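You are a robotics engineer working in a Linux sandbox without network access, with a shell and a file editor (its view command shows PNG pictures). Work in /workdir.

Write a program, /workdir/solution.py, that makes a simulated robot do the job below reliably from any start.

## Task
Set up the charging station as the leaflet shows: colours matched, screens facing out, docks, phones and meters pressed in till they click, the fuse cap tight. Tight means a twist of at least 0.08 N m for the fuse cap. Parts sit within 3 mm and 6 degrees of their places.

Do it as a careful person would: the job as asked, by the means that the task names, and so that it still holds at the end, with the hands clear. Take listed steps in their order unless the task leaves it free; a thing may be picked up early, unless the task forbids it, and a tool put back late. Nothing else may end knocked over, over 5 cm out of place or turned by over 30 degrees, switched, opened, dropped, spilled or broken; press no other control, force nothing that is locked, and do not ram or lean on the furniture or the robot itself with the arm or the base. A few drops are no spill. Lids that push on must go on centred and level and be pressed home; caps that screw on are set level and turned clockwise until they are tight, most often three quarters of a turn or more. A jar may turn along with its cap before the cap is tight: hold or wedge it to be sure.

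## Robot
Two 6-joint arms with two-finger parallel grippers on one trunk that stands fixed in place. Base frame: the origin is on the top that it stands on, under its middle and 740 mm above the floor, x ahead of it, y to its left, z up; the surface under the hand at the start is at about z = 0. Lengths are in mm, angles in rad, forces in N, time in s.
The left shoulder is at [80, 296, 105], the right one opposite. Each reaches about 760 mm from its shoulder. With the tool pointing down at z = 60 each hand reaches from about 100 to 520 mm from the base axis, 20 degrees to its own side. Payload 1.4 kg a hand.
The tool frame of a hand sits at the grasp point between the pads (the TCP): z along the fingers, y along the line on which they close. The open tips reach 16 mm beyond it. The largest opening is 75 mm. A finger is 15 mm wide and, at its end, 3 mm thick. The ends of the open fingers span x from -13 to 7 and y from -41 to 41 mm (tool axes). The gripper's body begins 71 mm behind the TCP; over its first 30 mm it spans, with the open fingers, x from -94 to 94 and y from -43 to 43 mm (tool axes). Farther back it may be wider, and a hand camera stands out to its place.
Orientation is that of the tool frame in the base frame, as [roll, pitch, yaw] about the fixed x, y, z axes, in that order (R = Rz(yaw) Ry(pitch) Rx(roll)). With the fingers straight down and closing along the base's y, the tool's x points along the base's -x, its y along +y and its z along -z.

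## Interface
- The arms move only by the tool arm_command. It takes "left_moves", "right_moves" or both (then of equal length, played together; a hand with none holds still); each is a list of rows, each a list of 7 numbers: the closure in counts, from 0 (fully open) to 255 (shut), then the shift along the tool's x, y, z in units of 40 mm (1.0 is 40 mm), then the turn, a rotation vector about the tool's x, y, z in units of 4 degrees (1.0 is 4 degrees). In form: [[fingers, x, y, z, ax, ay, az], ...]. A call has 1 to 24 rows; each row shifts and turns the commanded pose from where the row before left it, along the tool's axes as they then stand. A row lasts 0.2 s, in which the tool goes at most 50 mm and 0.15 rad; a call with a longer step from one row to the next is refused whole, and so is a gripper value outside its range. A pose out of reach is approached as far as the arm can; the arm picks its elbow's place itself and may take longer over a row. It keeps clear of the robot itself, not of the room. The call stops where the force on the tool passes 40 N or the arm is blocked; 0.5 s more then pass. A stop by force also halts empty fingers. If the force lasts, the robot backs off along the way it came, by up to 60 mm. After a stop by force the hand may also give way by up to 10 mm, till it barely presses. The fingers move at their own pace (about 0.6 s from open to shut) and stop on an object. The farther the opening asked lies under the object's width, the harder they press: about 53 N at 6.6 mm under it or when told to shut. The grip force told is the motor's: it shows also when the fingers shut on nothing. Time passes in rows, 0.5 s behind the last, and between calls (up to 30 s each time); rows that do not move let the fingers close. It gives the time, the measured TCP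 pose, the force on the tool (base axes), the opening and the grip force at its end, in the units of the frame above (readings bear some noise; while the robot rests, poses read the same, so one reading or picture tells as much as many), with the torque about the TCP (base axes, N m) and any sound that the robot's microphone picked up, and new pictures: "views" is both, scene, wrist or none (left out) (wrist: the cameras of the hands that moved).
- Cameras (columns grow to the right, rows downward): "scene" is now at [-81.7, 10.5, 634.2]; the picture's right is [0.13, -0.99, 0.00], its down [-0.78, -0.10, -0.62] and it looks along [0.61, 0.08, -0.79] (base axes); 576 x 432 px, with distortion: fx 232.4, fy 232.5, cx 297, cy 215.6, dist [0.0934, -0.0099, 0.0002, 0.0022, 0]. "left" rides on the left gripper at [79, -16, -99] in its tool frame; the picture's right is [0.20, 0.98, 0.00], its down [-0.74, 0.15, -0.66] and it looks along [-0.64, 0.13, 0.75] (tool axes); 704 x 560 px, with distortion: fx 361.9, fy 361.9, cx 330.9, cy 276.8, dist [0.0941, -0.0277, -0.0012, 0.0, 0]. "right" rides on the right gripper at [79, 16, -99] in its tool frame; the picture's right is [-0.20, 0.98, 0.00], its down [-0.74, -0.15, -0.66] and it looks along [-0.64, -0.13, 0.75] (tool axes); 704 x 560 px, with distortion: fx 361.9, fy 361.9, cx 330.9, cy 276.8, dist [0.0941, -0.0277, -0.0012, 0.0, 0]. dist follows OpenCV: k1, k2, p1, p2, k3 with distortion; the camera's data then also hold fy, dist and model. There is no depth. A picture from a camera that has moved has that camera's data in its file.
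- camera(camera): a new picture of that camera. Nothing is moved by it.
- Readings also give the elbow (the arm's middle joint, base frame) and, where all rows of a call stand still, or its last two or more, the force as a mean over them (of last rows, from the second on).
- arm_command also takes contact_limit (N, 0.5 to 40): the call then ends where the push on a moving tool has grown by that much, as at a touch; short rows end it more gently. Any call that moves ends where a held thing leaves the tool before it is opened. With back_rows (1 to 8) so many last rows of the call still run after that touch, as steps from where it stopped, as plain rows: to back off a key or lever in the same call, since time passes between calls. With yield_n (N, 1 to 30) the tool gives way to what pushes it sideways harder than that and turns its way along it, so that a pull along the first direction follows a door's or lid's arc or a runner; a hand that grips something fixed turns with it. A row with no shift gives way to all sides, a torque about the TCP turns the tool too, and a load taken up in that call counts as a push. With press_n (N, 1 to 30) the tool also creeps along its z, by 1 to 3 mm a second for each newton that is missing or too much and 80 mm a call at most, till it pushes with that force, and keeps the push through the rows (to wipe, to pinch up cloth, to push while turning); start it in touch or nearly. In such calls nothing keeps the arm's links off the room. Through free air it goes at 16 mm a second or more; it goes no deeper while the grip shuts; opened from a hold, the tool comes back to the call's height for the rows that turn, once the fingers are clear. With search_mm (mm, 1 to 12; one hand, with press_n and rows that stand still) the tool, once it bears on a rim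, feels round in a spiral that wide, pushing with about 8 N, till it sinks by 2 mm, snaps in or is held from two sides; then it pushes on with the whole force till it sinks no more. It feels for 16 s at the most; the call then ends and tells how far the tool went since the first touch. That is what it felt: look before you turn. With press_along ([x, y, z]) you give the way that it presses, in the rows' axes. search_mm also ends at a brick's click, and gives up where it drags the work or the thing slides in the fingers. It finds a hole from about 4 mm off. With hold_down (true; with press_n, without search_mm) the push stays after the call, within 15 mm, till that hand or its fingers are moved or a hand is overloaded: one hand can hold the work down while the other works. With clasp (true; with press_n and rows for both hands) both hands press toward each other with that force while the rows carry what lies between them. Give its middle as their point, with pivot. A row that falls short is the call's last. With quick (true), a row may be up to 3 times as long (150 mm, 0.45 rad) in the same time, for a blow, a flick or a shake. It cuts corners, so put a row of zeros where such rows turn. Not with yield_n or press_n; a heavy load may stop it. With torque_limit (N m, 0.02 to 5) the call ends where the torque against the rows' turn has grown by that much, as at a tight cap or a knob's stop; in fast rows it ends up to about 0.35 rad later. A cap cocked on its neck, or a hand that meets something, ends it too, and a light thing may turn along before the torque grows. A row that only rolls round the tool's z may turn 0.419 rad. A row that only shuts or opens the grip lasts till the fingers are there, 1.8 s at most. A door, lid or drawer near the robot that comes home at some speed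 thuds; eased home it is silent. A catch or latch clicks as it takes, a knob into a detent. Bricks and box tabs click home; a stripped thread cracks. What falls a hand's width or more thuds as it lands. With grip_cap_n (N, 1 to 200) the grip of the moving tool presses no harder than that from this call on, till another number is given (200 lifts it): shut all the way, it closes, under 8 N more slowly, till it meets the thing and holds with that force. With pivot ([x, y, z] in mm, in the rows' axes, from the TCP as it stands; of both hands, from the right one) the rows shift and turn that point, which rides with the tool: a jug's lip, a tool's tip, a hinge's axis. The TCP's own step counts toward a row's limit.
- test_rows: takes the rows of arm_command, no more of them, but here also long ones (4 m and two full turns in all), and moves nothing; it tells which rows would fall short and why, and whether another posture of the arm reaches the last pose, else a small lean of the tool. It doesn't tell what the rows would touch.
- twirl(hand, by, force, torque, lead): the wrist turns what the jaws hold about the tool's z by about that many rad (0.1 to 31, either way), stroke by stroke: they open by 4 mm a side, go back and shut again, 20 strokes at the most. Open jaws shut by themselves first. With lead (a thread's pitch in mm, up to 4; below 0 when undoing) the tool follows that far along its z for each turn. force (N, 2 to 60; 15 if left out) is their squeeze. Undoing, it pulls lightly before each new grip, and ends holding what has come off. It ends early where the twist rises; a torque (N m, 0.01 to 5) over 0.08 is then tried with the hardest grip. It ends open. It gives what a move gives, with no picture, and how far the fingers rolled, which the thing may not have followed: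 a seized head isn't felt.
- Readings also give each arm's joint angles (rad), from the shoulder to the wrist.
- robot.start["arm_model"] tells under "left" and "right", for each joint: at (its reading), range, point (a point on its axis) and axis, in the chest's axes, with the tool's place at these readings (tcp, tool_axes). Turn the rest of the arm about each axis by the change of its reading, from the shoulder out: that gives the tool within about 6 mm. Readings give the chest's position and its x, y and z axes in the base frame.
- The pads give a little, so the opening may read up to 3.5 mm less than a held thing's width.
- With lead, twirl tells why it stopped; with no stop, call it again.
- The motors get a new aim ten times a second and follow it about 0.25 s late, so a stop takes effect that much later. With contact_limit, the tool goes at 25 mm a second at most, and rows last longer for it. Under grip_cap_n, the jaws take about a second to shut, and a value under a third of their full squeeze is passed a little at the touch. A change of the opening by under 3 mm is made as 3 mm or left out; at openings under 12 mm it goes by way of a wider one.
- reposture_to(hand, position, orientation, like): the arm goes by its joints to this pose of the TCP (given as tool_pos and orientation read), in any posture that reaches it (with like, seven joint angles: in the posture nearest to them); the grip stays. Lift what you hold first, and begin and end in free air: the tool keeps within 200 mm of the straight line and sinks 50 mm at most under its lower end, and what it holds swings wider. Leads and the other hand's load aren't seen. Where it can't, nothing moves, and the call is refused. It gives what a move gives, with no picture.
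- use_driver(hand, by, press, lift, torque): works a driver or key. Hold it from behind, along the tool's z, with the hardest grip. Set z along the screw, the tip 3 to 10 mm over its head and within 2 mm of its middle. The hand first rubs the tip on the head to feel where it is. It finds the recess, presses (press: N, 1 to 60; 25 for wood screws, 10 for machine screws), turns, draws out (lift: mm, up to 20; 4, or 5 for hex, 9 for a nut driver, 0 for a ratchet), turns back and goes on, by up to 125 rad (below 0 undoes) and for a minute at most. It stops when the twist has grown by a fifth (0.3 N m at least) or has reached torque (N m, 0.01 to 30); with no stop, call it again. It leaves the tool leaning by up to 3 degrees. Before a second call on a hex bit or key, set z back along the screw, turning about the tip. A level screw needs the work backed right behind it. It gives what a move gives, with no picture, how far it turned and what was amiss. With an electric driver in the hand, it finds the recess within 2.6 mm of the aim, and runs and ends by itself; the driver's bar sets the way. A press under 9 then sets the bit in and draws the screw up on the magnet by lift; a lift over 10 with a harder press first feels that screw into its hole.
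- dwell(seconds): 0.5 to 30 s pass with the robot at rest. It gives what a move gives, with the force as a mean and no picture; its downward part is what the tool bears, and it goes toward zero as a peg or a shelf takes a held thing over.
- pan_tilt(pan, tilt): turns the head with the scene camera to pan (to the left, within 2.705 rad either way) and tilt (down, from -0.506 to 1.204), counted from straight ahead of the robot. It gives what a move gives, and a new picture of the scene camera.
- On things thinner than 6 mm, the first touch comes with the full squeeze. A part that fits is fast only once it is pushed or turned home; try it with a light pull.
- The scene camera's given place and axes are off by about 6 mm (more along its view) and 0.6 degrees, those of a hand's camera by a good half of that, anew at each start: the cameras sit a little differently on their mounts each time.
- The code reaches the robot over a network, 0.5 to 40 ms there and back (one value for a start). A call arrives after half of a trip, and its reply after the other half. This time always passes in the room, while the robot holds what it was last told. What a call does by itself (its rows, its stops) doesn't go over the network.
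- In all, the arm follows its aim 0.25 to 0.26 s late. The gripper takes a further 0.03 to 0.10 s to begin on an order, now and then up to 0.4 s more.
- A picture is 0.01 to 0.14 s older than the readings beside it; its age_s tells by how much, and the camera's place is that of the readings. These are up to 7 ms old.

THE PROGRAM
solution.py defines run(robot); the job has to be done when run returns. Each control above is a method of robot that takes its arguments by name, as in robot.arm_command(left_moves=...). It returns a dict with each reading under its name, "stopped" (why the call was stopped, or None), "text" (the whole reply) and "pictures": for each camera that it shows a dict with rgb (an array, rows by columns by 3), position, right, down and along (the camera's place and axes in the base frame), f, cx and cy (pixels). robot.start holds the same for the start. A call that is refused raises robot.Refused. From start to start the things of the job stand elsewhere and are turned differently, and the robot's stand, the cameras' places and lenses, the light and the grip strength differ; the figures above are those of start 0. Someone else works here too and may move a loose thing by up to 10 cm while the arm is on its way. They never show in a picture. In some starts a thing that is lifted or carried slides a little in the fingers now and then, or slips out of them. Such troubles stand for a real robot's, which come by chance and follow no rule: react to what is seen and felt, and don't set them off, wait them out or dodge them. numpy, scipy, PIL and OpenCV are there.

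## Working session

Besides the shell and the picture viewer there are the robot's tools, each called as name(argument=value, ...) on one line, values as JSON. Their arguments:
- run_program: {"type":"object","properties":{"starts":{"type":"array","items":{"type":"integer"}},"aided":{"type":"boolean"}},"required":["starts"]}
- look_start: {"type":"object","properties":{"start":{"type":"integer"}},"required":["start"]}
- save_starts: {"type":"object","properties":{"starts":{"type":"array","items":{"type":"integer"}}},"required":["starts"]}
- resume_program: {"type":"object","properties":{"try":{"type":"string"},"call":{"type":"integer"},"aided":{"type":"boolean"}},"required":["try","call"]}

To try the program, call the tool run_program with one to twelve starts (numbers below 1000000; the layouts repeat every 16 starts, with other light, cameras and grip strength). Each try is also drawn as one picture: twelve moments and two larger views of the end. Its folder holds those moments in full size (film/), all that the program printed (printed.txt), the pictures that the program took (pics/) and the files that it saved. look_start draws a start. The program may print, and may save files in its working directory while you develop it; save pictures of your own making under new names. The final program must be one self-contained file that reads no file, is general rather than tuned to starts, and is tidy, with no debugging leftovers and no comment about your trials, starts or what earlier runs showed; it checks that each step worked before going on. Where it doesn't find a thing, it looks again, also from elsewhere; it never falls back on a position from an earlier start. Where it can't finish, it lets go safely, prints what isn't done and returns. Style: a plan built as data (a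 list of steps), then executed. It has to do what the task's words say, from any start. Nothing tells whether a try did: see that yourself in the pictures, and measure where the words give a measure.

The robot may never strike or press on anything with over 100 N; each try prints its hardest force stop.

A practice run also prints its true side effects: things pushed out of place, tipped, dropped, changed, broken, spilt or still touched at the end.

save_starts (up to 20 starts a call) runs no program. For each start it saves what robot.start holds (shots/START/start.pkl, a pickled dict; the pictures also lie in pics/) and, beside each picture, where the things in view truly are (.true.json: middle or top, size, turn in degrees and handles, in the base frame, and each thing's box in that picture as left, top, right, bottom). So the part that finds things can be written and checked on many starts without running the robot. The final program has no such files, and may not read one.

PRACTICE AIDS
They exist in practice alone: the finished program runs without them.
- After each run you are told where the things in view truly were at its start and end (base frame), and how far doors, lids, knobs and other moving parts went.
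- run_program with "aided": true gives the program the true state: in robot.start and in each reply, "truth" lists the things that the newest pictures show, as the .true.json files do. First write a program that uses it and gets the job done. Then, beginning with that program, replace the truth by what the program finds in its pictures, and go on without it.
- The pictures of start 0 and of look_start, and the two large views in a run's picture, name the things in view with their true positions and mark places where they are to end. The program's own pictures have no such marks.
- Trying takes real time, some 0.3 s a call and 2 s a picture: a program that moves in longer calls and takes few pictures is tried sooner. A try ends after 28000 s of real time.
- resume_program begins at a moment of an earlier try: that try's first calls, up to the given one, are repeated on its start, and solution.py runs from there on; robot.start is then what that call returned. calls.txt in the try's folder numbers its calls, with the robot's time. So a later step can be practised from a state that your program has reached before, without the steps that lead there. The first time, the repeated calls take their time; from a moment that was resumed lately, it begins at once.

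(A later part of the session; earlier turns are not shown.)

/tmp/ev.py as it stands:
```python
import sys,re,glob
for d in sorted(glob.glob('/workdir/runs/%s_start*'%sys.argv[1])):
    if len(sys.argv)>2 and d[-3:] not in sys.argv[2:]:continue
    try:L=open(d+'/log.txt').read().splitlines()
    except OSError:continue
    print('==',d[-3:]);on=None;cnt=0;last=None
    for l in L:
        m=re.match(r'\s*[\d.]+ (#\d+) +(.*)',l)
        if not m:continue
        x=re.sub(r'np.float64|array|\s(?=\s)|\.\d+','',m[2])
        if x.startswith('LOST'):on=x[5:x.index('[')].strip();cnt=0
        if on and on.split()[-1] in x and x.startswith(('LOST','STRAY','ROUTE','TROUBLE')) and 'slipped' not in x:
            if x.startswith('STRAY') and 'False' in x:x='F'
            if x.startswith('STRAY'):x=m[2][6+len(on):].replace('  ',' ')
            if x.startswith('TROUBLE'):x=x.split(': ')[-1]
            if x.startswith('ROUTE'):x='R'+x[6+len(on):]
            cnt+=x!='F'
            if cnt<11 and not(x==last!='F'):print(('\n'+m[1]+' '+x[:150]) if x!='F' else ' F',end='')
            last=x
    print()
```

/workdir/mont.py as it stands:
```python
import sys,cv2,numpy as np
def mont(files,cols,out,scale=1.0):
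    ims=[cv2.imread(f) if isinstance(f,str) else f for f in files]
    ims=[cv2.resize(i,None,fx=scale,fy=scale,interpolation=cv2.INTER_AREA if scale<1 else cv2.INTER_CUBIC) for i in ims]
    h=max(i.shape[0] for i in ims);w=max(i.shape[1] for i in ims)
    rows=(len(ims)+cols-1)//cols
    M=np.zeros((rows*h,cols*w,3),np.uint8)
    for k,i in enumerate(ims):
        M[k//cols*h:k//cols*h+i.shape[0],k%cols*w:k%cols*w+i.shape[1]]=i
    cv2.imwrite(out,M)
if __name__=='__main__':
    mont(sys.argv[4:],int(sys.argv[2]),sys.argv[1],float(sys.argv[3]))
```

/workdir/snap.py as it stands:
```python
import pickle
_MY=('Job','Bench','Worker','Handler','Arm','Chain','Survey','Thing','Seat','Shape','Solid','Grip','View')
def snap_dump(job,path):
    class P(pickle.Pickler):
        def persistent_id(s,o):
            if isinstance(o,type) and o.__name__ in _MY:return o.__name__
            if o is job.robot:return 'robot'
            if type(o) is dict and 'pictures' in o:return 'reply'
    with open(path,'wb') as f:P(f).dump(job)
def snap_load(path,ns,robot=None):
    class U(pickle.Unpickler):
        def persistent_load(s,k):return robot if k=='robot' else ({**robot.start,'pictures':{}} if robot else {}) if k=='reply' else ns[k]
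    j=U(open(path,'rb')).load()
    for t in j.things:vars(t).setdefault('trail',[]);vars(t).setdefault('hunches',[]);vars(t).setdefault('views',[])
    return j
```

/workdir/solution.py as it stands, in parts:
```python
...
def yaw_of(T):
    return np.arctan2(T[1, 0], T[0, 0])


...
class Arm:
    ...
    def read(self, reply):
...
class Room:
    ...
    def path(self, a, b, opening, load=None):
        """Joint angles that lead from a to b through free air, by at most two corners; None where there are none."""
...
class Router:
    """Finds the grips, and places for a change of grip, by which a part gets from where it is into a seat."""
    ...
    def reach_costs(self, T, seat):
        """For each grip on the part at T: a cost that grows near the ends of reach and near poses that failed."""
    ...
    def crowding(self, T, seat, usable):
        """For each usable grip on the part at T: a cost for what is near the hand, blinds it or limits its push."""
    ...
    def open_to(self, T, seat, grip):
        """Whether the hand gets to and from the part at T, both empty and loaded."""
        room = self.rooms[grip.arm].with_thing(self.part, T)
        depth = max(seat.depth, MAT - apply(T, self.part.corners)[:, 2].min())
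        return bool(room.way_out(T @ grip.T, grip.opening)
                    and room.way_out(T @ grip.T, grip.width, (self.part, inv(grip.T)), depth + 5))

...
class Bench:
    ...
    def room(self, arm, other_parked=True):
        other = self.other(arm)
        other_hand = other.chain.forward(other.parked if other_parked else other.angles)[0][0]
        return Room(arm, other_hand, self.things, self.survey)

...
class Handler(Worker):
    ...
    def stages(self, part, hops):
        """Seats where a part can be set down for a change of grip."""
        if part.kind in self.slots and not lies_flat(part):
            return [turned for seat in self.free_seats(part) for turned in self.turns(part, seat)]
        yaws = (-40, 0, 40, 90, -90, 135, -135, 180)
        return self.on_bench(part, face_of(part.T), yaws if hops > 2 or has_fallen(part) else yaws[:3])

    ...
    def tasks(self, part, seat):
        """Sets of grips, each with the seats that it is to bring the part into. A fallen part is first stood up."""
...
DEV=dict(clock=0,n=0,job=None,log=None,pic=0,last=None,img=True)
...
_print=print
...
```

run_program(starts=[182,183,184,185,186,187,188,189,190,191,192,193], aided=true)

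```text
start 182: the program ran to its end; ended at 816 s after 495 calls; force stops 0; side effects: none; picture: runs/040_start182/film.png
truly, at the start (base frame, mm): back rest middle [361.0, -229.0, 51.0], turned -76.0 degrees; back rest middle [403.0, -218.0, 51.0], turned -76.0 degrees; back rest middle [446.0, -208.0, 51.0], turned -76.0 degrees; back rest middle [489.0, -198.0, 51.0], turned -76.0 degrees; fuse middle [243.0, -192.0, 24.0], turned -95.0 degrees; red dock middle [158.0, 90.0, 13.0], turned -114.0 degrees; red phone middle [336.0, 338.0, 70.0], turned -72.0 degrees; plug-in meter middle [261.0, 0.0, 41.0], turned -95.0 degrees; yellow dock middle [302.0, 131.0, 15.0], turned 38.0 degrees; yellow phone middle [437.0, 369.0, 70.0], turned -71.0 degrees; plug-in meter middle [257.0, -48.0, 41.0], turned -95.0 degrees; green dock middle [236.0, 166.0, 15.0], turned 109.0 degrees; green phone middle [287.0, 320.0, 70.0], turned -72.0 degrees; plug-in meter middle [252.0, -96.0, 41.0], turned -95.0 degrees; blue dock middle [204.0, 244.0, 15.0], turned 126.0 degrees; blue phone middle [387.0, 353.0, 70.0], turned -73.0 degrees
truly, at the end (base frame, mm): back rest middle [460.0, 210.0, 59.0], turned -90.0 degrees; back rest middle [461.0, 132.0, 59.0], turned -90.0 degrees; back rest middle [460.0, 54.0, 59.0], turned -90.0 degrees; back rest middle [460.0, -24.0, 59.0], turned -90.0 degrees; fuse middle [243.0, -192.0, 24.0], turned -95.0 degrees; red dock middle [440.0, 210.0, 41.0], turned -90.0 degrees; red phone middle [450.0, 210.0, 110.0], turned -90.0 degrees; plug-in meter middle [384.0, 210.0, 57.0], turned -90.0 degrees; yellow dock middle [440.0, 132.0, 41.0], turned -90.0 degrees; yellow phone middle [450.0, 132.0,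 110.0], turned -90.0 degrees; plug-in meter middle [384.0, 132.0, 57.0], turned -90.0 degrees; green dock middle [440.0, 54.0, 41.0], turned -90.0 degrees; green phone middle [450.0, 54.0, 110.0], turned -90.0 degrees; plug-in meter middle [384.0, 54.0, 57.0], turned -90.0 degrees; blue dock middle [440.0, -24.0, 41.0], turned -90.0 degrees; blue phone middle [450.0, -24.0, 110.0], turned -90.0 degrees
meter undone []
clock 816 calls 495 cpu 72

start 183: the program ran to its end; ended at 711 s after 409 calls; force stops 0; side effects: none; picture: runs/040_start183/film.png
truly, at the start (base frame, mm): back rest middle [374.0, -179.0, 51.0], turned -60.0 degrees; back rest middle [413.0, -158.0, 51.0], turned -60.0 degrees; back rest middle [451.0, -136.0, 51.0], turned -60.0 degrees; back rest middle [489.0, -114.0, 51.0], turned -60.0 degrees; red dock middle [345.0, 387.0, 15.0], turned -166.0 degrees; red phone middle [415.0, 499.0, 70.0], turned -86.0 degrees; plug-in meter middle [223.0, 112.0, 41.0], turned -77.0 degrees; yellow dock middle [269.0, 304.0, 15.0], turned -172.0 degrees; yellow phone middle [518.0, 507.0, 70.0], turned -86.0 degrees; plug-in meter middle [234.0, 66.0, 41.0], turned -77.0 degrees; green dock middle [300.0, 191.0, 15.0], turned 137.0 degrees; green phone middle [363.0, 495.0, 70.0], turned -86.0 degrees; plug-in meter middle [245.0, 19.0, 41.0], turned -77.0 degrees; blue dock middle [327.0, 74.0, 15.0], turned 93.0 degrees; blue phone middle [466.0, 503.0, 70.0], turned -86.0 degrees; plug-in meter middle [257.0, -28.0, 41.0], turned -77.0 degrees
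truly, at the end (base frame, mm): back rest middle [461.0, 310.0, 59.0], turned -90.0 degrees; red dock middle [440.0, 310.0, 41.0], turned -90.0 degrees; red phone middle [450.0, 310.0, 110.0], turned -90.0 degrees; plug-in meter middle [223.0, 112.0, 41.0], turned -77.0 degrees; yellow dock middle [440.0, 232.0, 41.0], turned -90.0 degrees; yellow phone middle [450.0, 232.0, 110.0], turned -90.0 degrees; plug-in meter middle [234.0, 66.0, 41.0], turned -77.0 degrees; green dock middle [440.0, 154.0, 41.0], turned -90.0 degrees; green phone middle [450.0, 154.0, 110.0], turned -90.0 degrees; plug-in meter middle [245.0, 19.0, 41.0], turned -77.0 degrees; blue dock middle [440.0, 76.0, 41.0], turned -90.0 degrees; blue phone middle [450.0, 76.0, 110.0], turned -90.0 degrees; plug-in meter middle [257.0, -28.0, 41.0], turned -77.0 degrees; fuse cap middle [327.0, 130.0, 12.0], turned -176.0 degrees; phone holder middle [441.0, 501.0, 17.0], turned -86.0 degrees; back rest holder middle [432.0, -147.0, 14.0], turned -60.0 degrees
phone undone []
clock 710 calls 409 cpu 66

start 184: the program ran to its end; ended at 1179 s after 602 calls; force stops 0; side effects: none; picture: runs/040_start184/film.png
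truly, at the start (base frame, mm): back rest middle [354.0, -257.0, 51.0], turned -94.0 degrees; back rest middle [398.0, -260.0, 51.0], turned -94.0 degrees; back rest middle [441.0, -263.0, 51.0], turned -94.0 degrees; back rest middle [485.0, -266.0, 51.0], turned -94.0 degrees; red dock middle [486.0, -163.0, 15.0], turned -179.0 degrees; red phone middle [392.0, 394.0, 70.0], turned -63.0 degrees; plug-in meter middle [216.0, -46.0, 41.0], turned -69.0 degrees; yellow dock middle [245.0, 152.0, 15.0], turned 177.0 degrees; yellow phone middle [484.0, 442.0, 70.0], turned -63.0 degrees; plug-in meter middle [233.0, -91.0, 41.0], turned -69.0 degrees; green dock middle [266.0, 298.0, 15.0], turned 103.0 degrees; green phone middle [345.0, 371.0, 70.0], turned -63.0 degrees; plug-in meter middle [250.0, -135.0, 41.0], turned -69.0 degrees; blue dock middle [230.0, 367.0, 15.0], turned 177.0 degrees; blue phone middle [438.0, 418.0, 70.0], turned -63.0 degrees; plug-in meter middle [268.0, -180.0, 41.0], turned -69.0 degrees
truly, at the end (base frame, mm): back rest middle [411.0, 210.0, 59.0], turned -90.0 degrees; back rest middle [410.0, 132.0, 59.0], turned -90.0 degrees; back rest middle [410.0, 54.0, 59.0], turned -90.0 degrees; back rest middle [410.0, -24.0, 59.0], turned -90.0 degrees; red dock middle [390.0, 210.0, 41.0], turned -90.0 degrees; red phone middle [391.0, 395.0, 70.0], turned -63.0 degrees; plug-in meter middle [216.0, -46.0, 41.0], turned -69.0 degrees; yellow dock middle [390.0, 132.0, 41.0], turned -90.0 degrees; yellow phone middle [400.0, 132.0, 110.0], turned -90.0 degrees; plug-in meter middle [233.0, -91.0, 41.0], turned -69.0 degrees; green dock middle [390.0, 54.0, 41.0], turned -90.0 degrees; green phone middle [400.0, 54.0, 110.0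], turned -90.0 degrees; plug-in meter middle [250.0, -135.0, 41.0], turned -69.0 degrees; blue dock middle [390.0, -24.0, 41.0], turned -90.0 degrees; blue phone middle [400.0, -24.0, 110.0], turned -90.0 degrees; plug-in meter middle [268.0, -180.0, 41.0], turned -69.0 degrees
phone undone ['the red phone']
clock 1179 calls 602 cpu 228

start 185: the simulator could not run this start; take another

start 186: the program ran to its end; ended at 990 s after 611 calls; force stops 0; side effects: none; picture: runs/040_start186/film.png
truly, at the start (base frame, mm): back rest middle [459.0, -368.0, 51.0], turned -58.0 degrees; back rest middle [496.0, -345.0, 51.0], turned -58.0 degrees; back rest middle [534.0, -321.0, 51.0], turned -58.0 degrees; back rest middle [571.0, -298.0, 51.0], turned -58.0 degrees; fuse middle [341.0, -269.0, 24.0], turned -63.0 degrees; red dock middle [264.0, 41.0, 15.0], turned -91.0 degrees; red phone middle [332.0, 294.0, 70.0], turned -98.0 degrees; plug-in meter middle [255.0, -98.0, 41.0], turned -63.0 degrees; yellow dock middle [324.0, 40.0, 15.0], turned -9.0 degrees; yellow phone middle [431.0, 280.0, 70.0], turned -98.0 degrees; plug-in meter middle [276.0, -141.0, 41.0], turned -63.0 degrees; green dock middle [216.0, -357.0, 15.0], turned -101.0 degrees; green phone middle [276.0, 302.0, 70.0], turned -98.0 degrees; plug-in meter middle [298.0, -184.0, 41.0], turned -63.0 degrees; blue dock middle [281.0, 175.0, 15.0], turned -120.0 degrees; blue phone middle [384.0, 287.0, 70.0], turned -98.0 degrees
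truly, at the end (base frame, mm): back rest middle [460.0, 110.0, 59.0], turned -90.0 degrees; back rest middle [460.0, 32.0, 59.0], turned -90.0 degrees; back rest middle [461.0, -46.0, 59.0], turned -90.0 degrees; back rest middle [460.0, -124.0, 59.0], turned -90.0 degrees; red dock middle [440.0, 110.0, 41.0], turned -90.0 degrees; red phone middle [450.0, 110.0, 110.0], turned -90.0 degrees; plug-in meter middle [384.0, 110.0, 57.0], turned -90.0 degrees; yellow dock middle [440.0, 32.0, 41.0], turned -90.0 degrees; yellow phone middle [450.0, 32.0, 110.0], turned -90.0 degrees; plug-in meter middle [384.0, -124.0, 57.0], turned -90.0 degrees; green dock middle [440.0, -46.0, 41.0], turned -90.0 degrees; green phone middle [450.0, -46.0, 110.0], turned -91.0 degrees; plug-in meter middle [384.0, -46.0, 57.0], turned -90.0 degrees; blue dock middle [440.0, -124.0, 41.0], turned -90.0 degrees; blue phone middle [450.0, -124.0, 110.0], turned -90.0 degrees; plug-in meter middle [384.0, 32.0, 57.0], turned -90.0 degrees
meter undone []
clock 990 calls 611 cpu 96

start 187: the program ran to its end; ended at 655 s after 389 calls; force stops 0; side effects: none; picture: runs/040_start187/film.png
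truly, at the start (base frame, mm): back rest middle [410.0, -258.0, 51.0], turned -80.0 degrees; back rest middle [453.0, -250.0, 51.0], turned -80.0 degrees; back rest middle [497.0, -242.0, 51.0], turned -80.0 degrees; back rest middle [540.0, -235.0, 51.0], turned -80.0 degrees; red dock middle [379.0, -150.0, 15.0], turned 93.0 degrees; red phone middle [428.0, 400.0, 70.0], turned -86.0 degrees; plug-in meter middle [272.0, -61.0, 41.0], turned -83.0 degrees; yellow dock middle [138.0, 1.0, 13.0], turned -64.0 degrees; yellow phone middle [532.0, 406.0, 70.0], turned -86.0 degrees; plug-in meter middle [277.0, -109.0, 41.0], turned -83.0 degrees; green dock middle [321.0, 225.0, 15.0], turned 175.0 degrees; green phone middle [376.0, 396.0, 70.0], turned -86.0 degrees; plug-in meter middle [283.0, -156.0, 41.0], turned -83.0 degrees; blue dock middle [272.0, 103.0, 15.0], turned 131.0 degrees; blue phone middle [480.0, 403.0, 70.0], turned -86.0 degrees; plug-in meter middle [289.0, -204.0, 41.0], turned -83.0 degrees
truly, at the end (base frame, mm): back rest middle [459.0, 210.0, 59.0], turned -90.0 degrees; back rest middle [461.0, -24.0, 59.0], turned -90.0 degrees; back rest middle [461.0, 54.0, 59.0], turned -90.0 degrees; red dock middle [440.0, 210.0, 41.0], turned -90.0 degrees; red phone middle [450.0, 210.0, 110.0], turned -90.0 degrees; plug-in meter middle [272.0, -61.0, 41.0], turned -83.0 degrees; yellow dock middle [440.0, 132.0, 41.0], turned -90.0 degrees; yellow phone middle [450.0, 132.0, 110.0], turned -90.0 degrees; plug-in meter middle [277.0, -109.0, 41.0], turned -83.0 degrees; green dock middle [440.0, 54.0, 41.0], turned -90.0 degrees; green phone middle [450.0, 54.0, 110.0], turned -90.0 degrees; plug-in meter middle [283.0, -156.0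, 41.0], turned -83.0 degrees; blue dock middle [440.0, -24.0, 41.0], turned -90.0 degrees; blue phone middle [450.0, -24.0, 110.0], turned -90.0 degrees; plug-in meter middle [289.0, -204.0, 41.0], turned -83.0 degrees; fuse cap middle [473.0, -138.0, 12.0], turned 165.0 degrees
phone undone []
clock 655 calls 389 cpu 59

start 188: the program ran to its end; ended at 1157 s after 520 calls; force stops 0; side effects: none; picture: runs/040_start188/film.png
truly, at the start (base frame, mm): back rest middle [409.0, -231.0, 51.0], turned -102.0 degrees; back rest middle [452.0, -239.0, 51.0], turned -102.0 degrees; back rest middle [495.0, -248.0, 51.0], turned -102.0 degrees; back rest middle [538.0, -257.0, 51.0], turned -102.0 degrees; red dock middle [509.0, -72.0, 15.0], turned -76.0 degrees; red phone middle [367.0, 367.0, 70.0], turned -83.0 degrees; plug-in meter middle [255.0, 23.0, 41.0], turned -84.0 degrees; yellow dock middle [243.0, 264.0, 15.0], turned 126.0 degrees; yellow phone middle [470.0, 380.0, 70.0], turned -83.0 degrees; plug-in meter middle [261.0, -25.0, 41.0], turned -84.0 degrees; green dock middle [113.0, -2.0, 13.0], turned 135.0 degrees; green phone middle [315.0, 360.0, 70.0], turned -83.0 degrees; plug-in meter middle [266.0, -72.0, 41.0], turned -84.0 degrees; blue dock middle [199.0, 177.0, 14.0], turned 50.0 degrees; blue phone middle [418.0, 373.0, 70.0], turned -83.0 degrees; plug-in meter middle [271.0, -120.0, 41.0], turned -84.0 degrees
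truly, at the end (base frame, mm): back rest middle [460.0, 210.0, 59.0], turned -90.0 degrees; back rest middle [460.0, 132.0, 59.0], turned -90.0 degrees; back rest middle [460.0, -24.0, 59.0], turned -90.0 degrees; red dock middle [440.0, 210.0, 41.0], turned -90.0 degrees; red phone middle [368.0, 368.0, 70.0], turned -83.0 degrees; plug-in meter middle [255.0, 23.0, 41.0], turned -84.0 degrees; yellow dock middle [440.0, 132.0, 41.0], turned -90.0 degrees; yellow phone middle [450.0, 132.0, 110.0], turned -90.0 degrees; plug-in meter middle [261.0, -25.0, 41.0], turned -84.0 degrees; green dock middle [440.0, 54.0, 41.0], turned -90.0 degrees; green phone middle [450.0, 54.0, 110.0], turned -90.0 degrees; plug-in meter middle [266.0, -72.0, 41.0], turned -84.0 degrees; blue dock middle [440.0, -24.0, 41.0], turned -89.0 degrees; blue phone middle [450.0, -24.0, 110.0], turned -90.0 degrees; plug-in meter middle [271.0, -120.0, 41.0], turned -84.0 degrees; fuse cap middle [336.0, -16.0, 12.0], turned 42.0 degrees
phone undone ['the red phone']
clock 1156 calls 520 cpu 301

start 189: the program ran to its end; ended at 366 s after 189 calls; force stops 0; side effects: none; picture: runs/040_start189/film.png
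truly, at the start (base frame, mm): back rest middle [364.0, -305.0, 51.0], turned -127.0 degrees; back rest middle [399.0, -331.0, 51.0], turned -127.0 degrees; back rest middle [434.0, -358.0, 51.0], turned -127.0 degrees; back rest middle [469.0, -384.0, 51.0], turned -127.0 degrees; red dock middle [299.0, 123.0, 15.0], turned 163.0 degrees; red phone middle [464.0, 253.0, 70.0], turned -84.0 degrees; plug-in meter middle [281.0, -100.0, 41.0], turned -97.0 degrees; yellow dock middle [366.0, 370.0, 15.0], turned 7.0 degrees; yellow phone middle [567.0, 265.0, 70.0], turned -83.0 degrees; plug-in meter middle [275.0, -148.0, 41.0], turned -97.0 degrees; green dock middle [171.0, -85.0, 13.0], turned 26.0 degrees; green phone middle [407.0, 247.0, 70.0], turned -83.0 degrees; plug-in meter middle [270.0, -196.0, 41.0], turned -97.0 degrees; blue dock middle [264.0, -41.0, 15.0], turned 29.0 degrees; blue phone middle [515.0, 259.0, 70.0], turned -83.0 degrees; plug-in meter middle [264.0, -243.0, 41.0], turned -97.0 degrees
truly, at the end (base frame, mm): back rest middle [460.0, 32.0, 59.0], turned -90.0 degrees; back rest middle [458.0, -46.0, 59.0], turned -90.0 degrees; back rest middle [458.0, 110.0, 59.0], turned -90.0 degrees; back rest middle [458.0, -124.0, 59.0], turned -90.0 degrees; fuse middle [258.0, -291.0, 24.0], turned -97.0 degrees; red dock middle [299.0, 123.0, 15.0], turned 163.0 degrees; red phone middle [464.0, 253.0, 70.0], turned -83.0 degrees; plug-in meter middle [281.0, -100.0, 41.0], turned -97.0 degrees; yellow dock middle [366.0, 370.0, 15.0], turned 7.0 degrees; yellow phone middle [567.0, 265.0, 70.0], turned -83.0 degrees; plug-in meter middle [275.0, -148.0, 41.0], turned -97.0 degrees; green dock middle [171.0, -85.0, 13.0], turned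 26.0 degrees; green phone middle [408.0, 247.0, 70.0], turned -83.0 degrees; plug-in meter middle [270.0, -196.0, 41.0], turned -97.0 degrees; blue dock middle [264.0, -41.0, 15.0], turned 29.0 degrees; blue phone middle [515.0, 259.0, 70.0], turned -83.0 degrees
rest undone []
clock 366 calls 189 cpu 65

start 190: the program ran to its end; ended at 798 s after 475 calls; force stops 0; side effects: none; picture: runs/040_start190/film.png
truly, at the start (base frame, mm): back rest middle [436.0, -155.0, 51.0], turned -64.0 degrees; back rest middle [476.0, -136.0, 51.0], turned -64.0 degrees; back rest middle [515.0, -116.0, 51.0], turned -64.0 degrees; back rest middle [555.0, -97.0, 51.0], turned -64.0 degrees; red dock middle [308.0, 533.0, 15.0], turned -25.0 degrees; red phone middle [459.0, 454.0, 70.0], turned -84.0 degrees; plug-in meter middle [264.0, 104.0, 41.0], turned -78.0 degrees; yellow dock middle [154.0, 453.0, 13.0], turned 73.0 degrees; yellow phone middle [562.0, 465.0, 70.0], turned -84.0 degrees; plug-in meter middle [274.0, 57.0, 41.0], turned -78.0 degrees; green dock middle [191.0, 24.0, 13.0], turned -52.0 degrees; green phone middle [407.0, 449.0, 70.0], turned -84.0 degrees; plug-in meter middle [284.0, 10.0, 41.0], turned -78.0 degrees; blue dock middle [256.0, 260.0, 15.0], turned -56.0 degrees; blue phone middle [510.0, 460.0, 70.0], turned -84.0 degrees; plug-in meter middle [293.0, -37.0, 41.0], turned -78.0 degrees
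truly, at the end (base frame, mm): back rest middle [459.0, 310.0, 59.0], turned -90.0 degrees; back rest middle [460.0, 232.0, 59.0], turned -90.0 degrees; back rest middle [461.0, 154.0, 59.0], turned -90.0 degrees; back rest middle [460.0, 76.0, 59.0], turned -90.0 degrees; red dock middle [440.0, 310.0, 41.0], turned -90.0 degrees; red phone middle [450.0, 310.0, 110.0], turned -90.0 degrees; plug-in meter middle [384.0, 310.0, 57.0], turned -90.0 degrees; yellow dock middle [440.0, 232.0, 41.0], turned -90.0 degrees; yellow phone middle [450.0, 232.0, 110.0], turned -90.0 degrees; plug-in meter middle [306.0, 140.0, 8.0], turned 175.0 degrees; green dock middle [440.0, 154.0, 41.0], turned -90.0 degrees; green phone middle [450.0, 154.0, 110.0], turned -90.0 degrees; plug-in meter middle [384.0, 232.0, 57.0], turned -90.0 degrees; blue dock middle [440.0, 76.0, 41.0], turned -90.0 degrees; blue phone middle [450.0, 76.0, 110.0], turned -90.0 degrees; plug-in meter middle [384.0, 154.0, 57.0], turned -91.0 degrees
meter undone ["the blue bay's meter"]
clock 798 calls 475 cpu 76

start 191: the simulator could not run this start; take another

start 192: the program ran to its end; ended at 726 s after 414 calls; force stops 0; side effects: none; picture: runs/040_start192/film.png
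truly, at the start (base frame, mm): back rest middle [362.0, -293.0, 51.0], turned -93.0 degrees; back rest middle [406.0, -296.0, 51.0], turned -93.0 degrees; back rest middle [450.0, -298.0, 51.0], turned -93.0 degrees; back rest middle [493.0, -300.0, 51.0], turned -93.0 degrees; red dock middle [384.0, -199.0, 15.0], turned -26.0 degrees; red phone middle [417.0, 358.0, 70.0], turned -116.0 degrees; plug-in meter middle [265.0, 40.0, 41.0], turned -94.0 degrees; yellow dock middle [280.0, 263.0, 15.0], turned 63.0 degrees; yellow phone middle [511.0, 312.0, 70.0], turned -116.0 degrees; plug-in meter middle [261.0, -8.0, 41.0], turned -94.0 degrees; green dock middle [298.0, 149.0, 15.0], turned -87.0 degrees; green phone middle [371.0, 381.0, 70.0], turned -116.0 degrees; plug-in meter middle [258.0, -56.0, 41.0], turned -94.0 degrees; blue dock middle [200.0, 181.0, 14.0], turned 139.0 degrees; blue phone middle [464.0, 335.0, 70.0], turned -116.0 degrees; plug-in meter middle [254.0, -104.0, 41.0], turned -94.0 degrees
truly, at the end (base frame, mm): back rest middle [460.0, 4.0, 59.0], turned -90.0 degrees; back rest middle [461.0, -74.0, 59.0], turned -90.0 degrees; red dock middle [440.0, 160.0, 41.0], turned -90.0 degrees; red phone middle [450.0, 160.0, 110.0], turned -89.0 degrees; plug-in meter middle [265.0, 40.0, 41.0], turned -94.0 degrees; yellow dock middle [440.0, 82.0, 41.0], turned -90.0 degrees; yellow phone middle [450.0, 82.0, 112.0], turned 87.0 degrees; plug-in meter middle [261.0, -8.0, 41.0], turned -94.0 degrees; green dock middle [440.0, 4.0, 41.0], turned -90.0 degrees; green phone middle [450.0, 4.0, 110.0], turned -90.0 degrees; plug-in meter middle [258.0, -56.0, 41.0], turned -94.0 degrees; blue dock middle [440.0, -74.0, 41.0],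 turned -90.0 degrees; blue phone middle [450.0, -74.0, 110.0], turned -90.0 degrees; plug-in meter middle [254.0, -104.0, 41.0], turned -94.0 degrees; fuse cap middle [445.0, -212.0, 12.0], turned 149.0 degrees; back rest holder middle [428.0, -297.0, 14.0], turned -93.0 degrees
phone undone ['the yellow phone']
clock 726 calls 414 cpu 85

start 193: the program ran to its end; ended at 212 s after 129 calls; force stops 0; side effects: none; picture: runs/040_start193/film.png
truly, at the start (base frame, mm): back rest middle [374.0, -277.0, 51.0], turned -103.0 degrees; back rest middle [417.0, -286.0, 51.0], turned -103.0 degrees; back rest middle [460.0, -296.0, 51.0], turned -103.0 degrees; back rest middle [503.0, -306.0, 51.0], turned -103.0 degrees; fuse middle [302.0, -341.0, 24.0], turned -86.0 degrees; red dock middle [316.0, 146.0, 15.0], turned -64.0 degrees; red phone middle [418.0, 257.0, 70.0], turned -93.0 degrees; plug-in meter middle [290.0, -149.0, 41.0], turned -86.0 degrees; yellow dock middle [382.0, 362.0, 15.0], turned -93.0 degrees; yellow phone middle [522.0, 252.0, 70.0], turned -93.0 degrees; plug-in meter middle [293.0, -197.0, 41.0], turned -86.0 degrees; green dock middle [128.0, 36.0, 13.0], turned -55.0 degrees; green phone middle [366.0, 260.0, 70.0], turned -93.0 degrees; plug-in meter middle [296.0, -245.0, 41.0], turned -86.0 degrees; blue dock middle [210.0, 80.0, 15.0], turned -118.0 degrees; blue phone middle [470.0, 255.0, 70.0], turned -93.0 degrees
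truly, at the end (base frame, mm): back rest middle [459.0, 110.0, 59.0], turned -90.0 degrees; back rest middle [460.0, 32.0, 59.0], turned -91.0 degrees; back rest middle [458.0, -46.0, 59.0], turned -90.0 degrees; back rest middle [458.0, -124.0, 59.0], turned -90.0 degrees; fuse middle [302.0, -341.0, 24.0], turned -86.0 degrees; red dock middle [316.0, 146.0, 15.0], turned -64.0 degrees; red phone middle [418.0, 257.0, 70.0], turned -93.0 degrees; plug-in meter middle [290.0, -149.0, 41.0], turned -86.0 degrees; yellow dock middle [382.0, 362.0, 15.0], turned -93.0 degrees; yellow phone middle [522.0, 252.0, 70.0], turned -93.0 degrees; plug-in meter middle [293.0, -197.0, 41.0], turned -86.0 degrees; green dock middle [128.0, 36.0, 13.0], turned -55.0 degrees; green phone middle [366.0, 260.0, 70.0], turned -93.0 degrees; plug-in meter middle [296.0, -245.0, 41.0], turned -86.0 degrees; blue dock middle [210.0, 80.0, 15.0], turned -118.0 degrees; blue phone middle [470.0, 255.0, 70.0], turned -93.0 degrees
rest undone []
clock 212 calls 129 cpu 17
```

```bash
cd /workdir; python /tmp/ev.py 040 | cut -c1-170 | head -90
```

```text
== 182

#465 LOST meter [294 -95 53] F
#469  True [ 248.76 -142.34  39.89] [-0.01 -0.  1. ] 15.0 []
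#469 R [ 248 -142 8] -3 [('right', 't36 z48 w24', ([382, -21]))]
== 183

== 184

#422 LOST red phone [393 366 70] F F F F F F F F F F F F
#483 the red phone was not found
#483 no red phone got into its seat
#483 Re [434 428 7] 30 [('left', 't32 z100 w58', ([411, -13]))]
#515 Rone [480 455 6] 28 [('left', 't32 z100 w58', ([406, 142]))] F F F F F F F F F F F F
#598 the red phone was not found
#598 no red phone got into its seat
== 186

#441 LOST meter [356 43 81] F F
#449  True [320.67 91.96  7.94] [-1.  -0.01 -0.02] 5.0 [([312.0, 94.0, 8.0], 90)]
#449 R [316 61 8] -69 [('left', 't60 z31 w24', ([391, 31]))]
#512 R [390 31 27] 0 [('left', 't36 z48 w24', ([390, 109]))]
#534 R [ 325 -226 9] 27 [('right', 't36 z48 w24', ([390, 31]))]
#558 R [ 304 -183 10] 26 [('right', 't32 z48 w24', ([390, -46]))]
#581 R [ 282 -140 10] 27 [('right', 't32 z48 w24', ([ 390, -124]))]
== 187

#92 LOST back rest [ 461 -259 38]
#95 R [ 545 -246 8] 9 [('right', 't40 z68 w50', ([470, 43 ]))]
#120 R [ 458 -260 8 ] 9 [('right', 't24 z42 w50', ([469 , -34]))]
== 188

#357 LOST red phone [379 345 56] F F F F F F F F F
#412 the red phone was not found
#412 no red phone got into its seat
#412 Re [400 383 8] 10 [('left', 't36 z88 w58', ([443, -12]))]
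#433 Rone [452 392 8] 9 [('left', 't28 z100 w58', ([438, 143]))] F F F F F F F F F F F F
#516 the red phone was not found
#516 no red phone got into its seat
== 189

#46 LOST back rest [ 474 -106 69] F F F F
#65  True [ 434.29 -153.85  41.69] [-1.  -0.1 -0.03] 5.0 [([424.0, -157.0, 40.0], 90)]
#65 R [ 391 -156 42] -102 [('right', 't100 z42 w50', ([ 332, -331])), ('right', 't60 z42 w50', ([468, 35]))]
#73 the fingers missed the back rest F
#78  True [ 433.93 -154.05  42.89] [ 1.  0.09 -0.04] 5.0 [([424.0, -157.0, 40.0], 90)]
#78 R [ 391 -156 44] 71 [('right', 't125 z42 w50', ([ 308, -331])), ('right', 't60 z42 w50', ([468, 35]))]
#92 R [ 306 -331 6] -100 [('right', 't60 z42 w50', ([467, 37]))]
#115 R [466 37 15] -179 [('left', 't32 z68 w50', ([466, 37]))]
#139 R [ 409 -326 6] -36 [('right', 't28 z68 w50', ([467, -40]))]
#163 R [ 480 -378 7] -36 [('right', 't28 z68 w50', ([ 469, -118]))]
== 190

#421 LOST meter [360 174 44] F
#425  True [310.07 150.99 30.37] [-0.43 -0.62 -0.66] 5.0 [([306.0, 140.0, 8.0], 90)]
#425 no grip was found for the meter
#425 R [291 12 9] 11 [('left', 't32 z48 w24', ([387, 236 ]))]
#448 R [301 -34 9] 11 [('left', 't36 z48 w24', ([388, 158]))]
#471 no meter got into its seat
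#471 no grip was found for the meter
#471 no meter got into its seat
== 192

#361 LOST yellow phone [432 115 114] F F
#367  True [390.12 261.07  7.02] [ 1.  -0.01 -0.01] 5.0 [([371.0, 273.0, 7.0], 90)]
#367 R [425 210 7] 63 [('left', 't90 z62 w58', ([298, 139])), ('right', 't80 z62 w58', ([463, 67 ]))]
#383 R [297 140 7] 146 [('right', 't80 z62 w58', ([463 , 67]))]
#410 no grip was found for the yellow phone
== 193
```

```bash
cd /workdir; cat > /tmp/r2.py <<'E'
import sys,pickle,time,glob,re
sys.path.insert(0,'/workdir')
exec(open('/workdir/solution.py').read())
DEV['log']=sys.stdout;DEV['img']=False
for d,n,bay in (('192',410,'yellow'),):
    j=snap_load('runs/040_start%s/snap/%d.pkl'%(d,n),globals());part=j.phones[bay]
    rooms={arm:j.room(arm) for arm in j.arms}
    grips,goals=j.tasks(part,j.seats['phone',bay])[0];R=Router(part,grips,goals,rooms,j.setbacks)
    nm=lambda g:(g.arm.side[0],int(np.degrees(np.arctan2(-g.T[0,1],g.T[1,1])).round()),int(np.degrees(np.arccos(-g.T[2,2])).round()))
    for T,s in [(part.T,part.seat)]+[(s.T,s) for s in goals+j.stages(part,2)]:
        c=R.reach_costs(T,s);c1=R.crowding(T,s,np.isfinite(c))
        D={}
        for g,a,b in zip(grips,c,c1):
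            if np.isfinite(b) and R.open_to(T,s,g):D.setdefault(nm(g)[:2],set()).add(nm(g)[2])
        _print(s.base.name,T[:3,3].round(),np.degrees(yaw_of(T)).round(),{k:(min(v),max(v)) for k,v in D.items()})
E
python /tmp/r2.py; cat pk.py | head -20; ls runs/040_start190/dbg | awk '$1>"0418" && $1<"0428"'; ls runs/040_start190/pics | grep "^42"
```

```text
yellow dock [463.  68.  49.] 177.0 {('l', 180): (24, 68), ('r', 180): (48, 68)}
yellow dock [463.  67.  48.] -2.0 {('l', 0): (24, 68), ('r', 0): (44, 68)}
phone rack [393. 369.   8.] -28.0 {('l', 0): (0, 68), ('l', 90): (0, 68)}
phone rack [393. 369.   8.] 152.0 {('l', 180): (0, 68), ('l', -90): (0, 68)}
phone rack [439. 344.   8.] -28.0 {('l', 0): (8, 68), ('l', 90): (8, 68)}
phone rack [439. 344.   8.] 152.0 {('l', 180): (8, 68), ('l', -90): (8, 68)}
phone rack [485. 320.   8.] -28.0 {('l', 0): (12, 68), ('l', 90): (16, 68)}
phone rack [485. 320.   8.] 152.0 {('l', 180): (12, 68), ('l', -90): (16, 68)}
phone rack [531. 295.   8.] -28.0 {('l', 0): (16, 68)}
phone rack [531. 295.   8.] 152.0 {('l', 180): (16, 68)}
import sys,os
from mont import mont
fs=[]
for a in sys.argv[3:]:
    d,ns=a.split(':');d='runs/%s/dbg/'%(d if '_' in d else sorted(x for x in os.listdir('runs') if x.endswith('_start'+d))[-1]);al=sorted(os.listdir(d))
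    fs+=[d+min(al,key=lambda f:abs(int(f[:4])-int(n))) for n in ns.split(',')]
print([f[-8:-4] for f in fs]);mont(fs,int(sys.argv[1]),'v/a.png',float(sys.argv[2]))
0423.jpg
0425.jpg
0427.jpg
420_left.json
420_left.png
422_left.json
422_left.png
426_left.json
426_left.png
428_left.json
428_left.png
```

```bash
cd /workdir; python - <<'E'
import cv2,numpy as np
ims=[cv2.imread('runs/040_start190/pics/%d_left.png'%n)[::-1,::-1] for n in (422,426)]
cv2.imwrite('v/a.png',np.hstack(ims))
E
grep -n "#42[1-6] " runs/040_start190/log.txt | cut -c1-160 | head -20; ls runs/040_start190/pics | grep png | awk -F_ '$1>=420 && $1<=428'
```

```text
857: 714.1 #421     fingers 35.3 35.1 0.1
858: 714.1 #421 LOST meter [360.37 174.06  44.48]
859: 717.2 #423     move l 1.0 err [ 0.68 -0.59  0.09] dq [ 1.  2. -2. -2.  1.  4.] lag [ -7. -13. -13.  14. -11. -15.] 
860: 717.2 #423    fit station ok 507 0.97 [ 0.64 -0.53  0.72 -0.11 -0.1  -0.03]
861: 717.2 #423 STRAY meter False [360.37 174.06  32.25] [0. 0. 1.] 0.0 [([306.0, 140.0, 8.0], 90)]
862: 722.3 #425     move l 1.0 err [-0.14  0.26 -0.38] dq [ 1.  0.  1.  0.  3. -2.] lag [  5.  15. -15.  11.   8.  12.] 
863: 722.3 #425    fit station ok 555 1.00 [ 0.47 -0.24  0.28  0.01 -0.15 -0.08]
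864: 722.3 #425 STRAY meter True [310.07 150.99  30.37] [-0.43 -0.62 -0.66] 5.0 [([306.0, 140.0, 8.0], 90)]
865: 722.3 #425 TROUBLE the yellow bay's meter: no grip was found for the meter
866: 722.3 #425 ROUTE meter [291.34  12.47   9.42] 11 [('left', 't32 z48 w24', array([387.33, 236.5 ]))]
420_left.png
422_left.png
426_left.png
428_left.png
```

View /workdir/v/a.png

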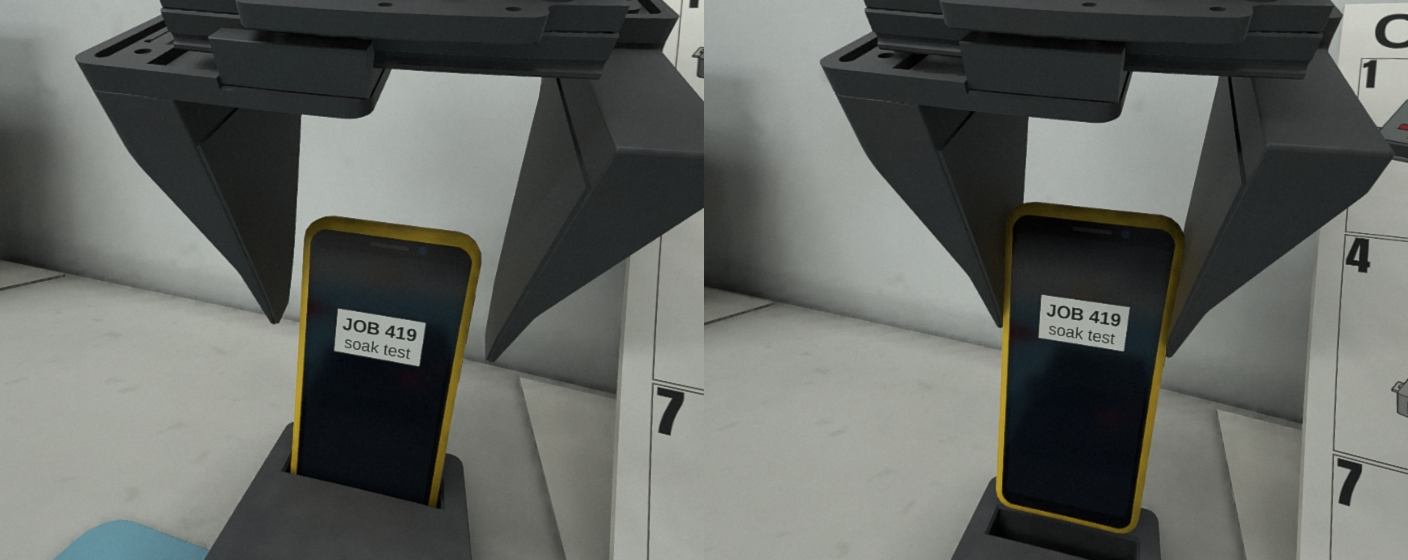

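```bash
cd /workdir; python pk.py 2 0.9 040_start190:423,425
```

```text
['0423', '0425']
```

View /workdir/v/a.png

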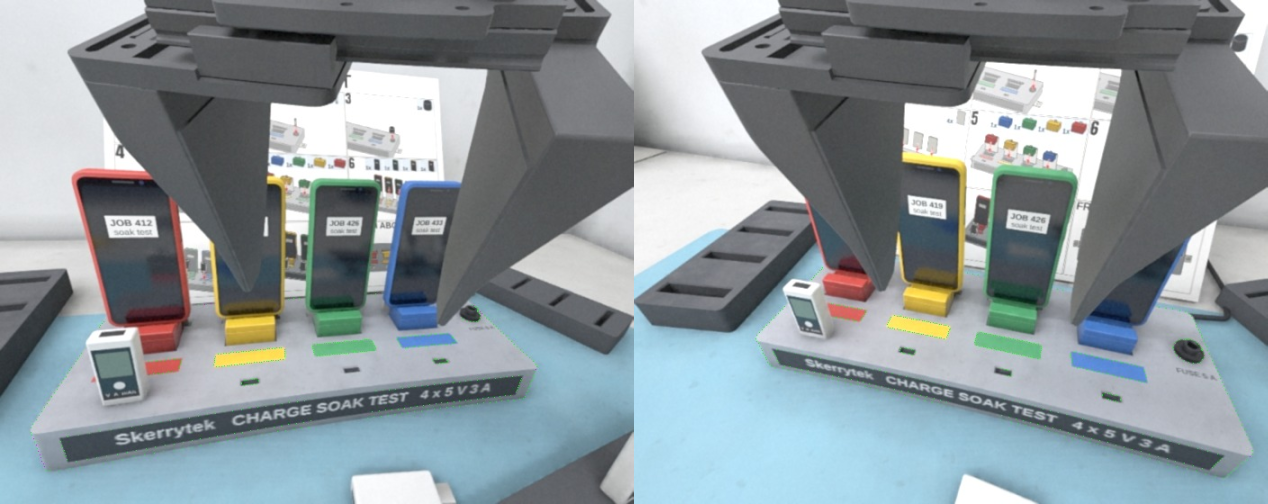

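```bash
cd /workdir; grep -n "def shows" -A8 src/*.py; grep -n "def hidden" -A14 src/*.py; grep -n "free_seats\|\.lost(" src/*.py
```

```text
src/20_fit.py:115:    def shows(self, thing):
src/20_fit.py-116-        """Whether the middle of a thing lies well within the picture."""
src/20_fit.py-117-        Q = apply(inv(self.T) @ thing.T, thing.middle)
src/20_fit.py-118-        return Q[2] > 30 and self.holds(self.lens(Q), 25)
src/20_fit.py-119-
src/20_fit.py-120-    def sample(self, uv, image=None):
src/20_fit.py-121-        uv = np.asarray(uv, np.float32)
src/20_fit.py-122-        image = self.image if image is None else image
src/20_fit.py-123-        return cv2.remap(image, uv[..., 0], uv[..., 1], cv2.INTER_LINEAR, borderMode=cv2.BORDER_REPLICATE)
src/20_fit.py:125:    def hidden(self, P, others=()):
src/20_fit.py-126-        """Which points the hand's own body or other things, as (shape, pose, margin), hide."""
src/20_fit.py-127-        eye, out = self.T[:3, 3], np.zeros(len(P), bool)
src/20_fit.py-128-        sight = unit(P - eye)
src/20_fit.py-129-        for shape, T, grow in [*self.blinds, *others]:
src/20_fit.py-130-            back = inv(T)
src/20_fit.py-131-            local_eye, local = apply(back, eye), apply(back, P)
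src/20_fit.py-132-            for solid in shape.solids:
src/20_fit.py-133-                offset = apply(T, solid.middle) - eye
src/20_fit.py-134-                near = ~out & (norm(np.cross(sight, offset)) < solid.radius + 2 * grow)
src/20_fit.py-135-                if near.any():
src/20_fit.py-136-                    out[near] = solid.hides(local_eye, local[near], grow)
src/20_fit.py-137-        return out
src/20_fit.py-138-
src/20_fit.py-139-
src/75_job.py:44:    def free_seats(self, part):
src/75_job.py:56:            return [turned for seat in self.free_seats(part) for turned in self.turns(part, seat)]
src/75_job.py:76:                     [turned for seat in self.free_seats(part) for turned in self.turns(part, seat)])]
src/80_plan.py:84:                self.lost(part, place)
src/80_plan.py:88:        below = [seat for seat in self.free_seats(part) if norm((seat.T - place)[:2, 3]) < 30]
```

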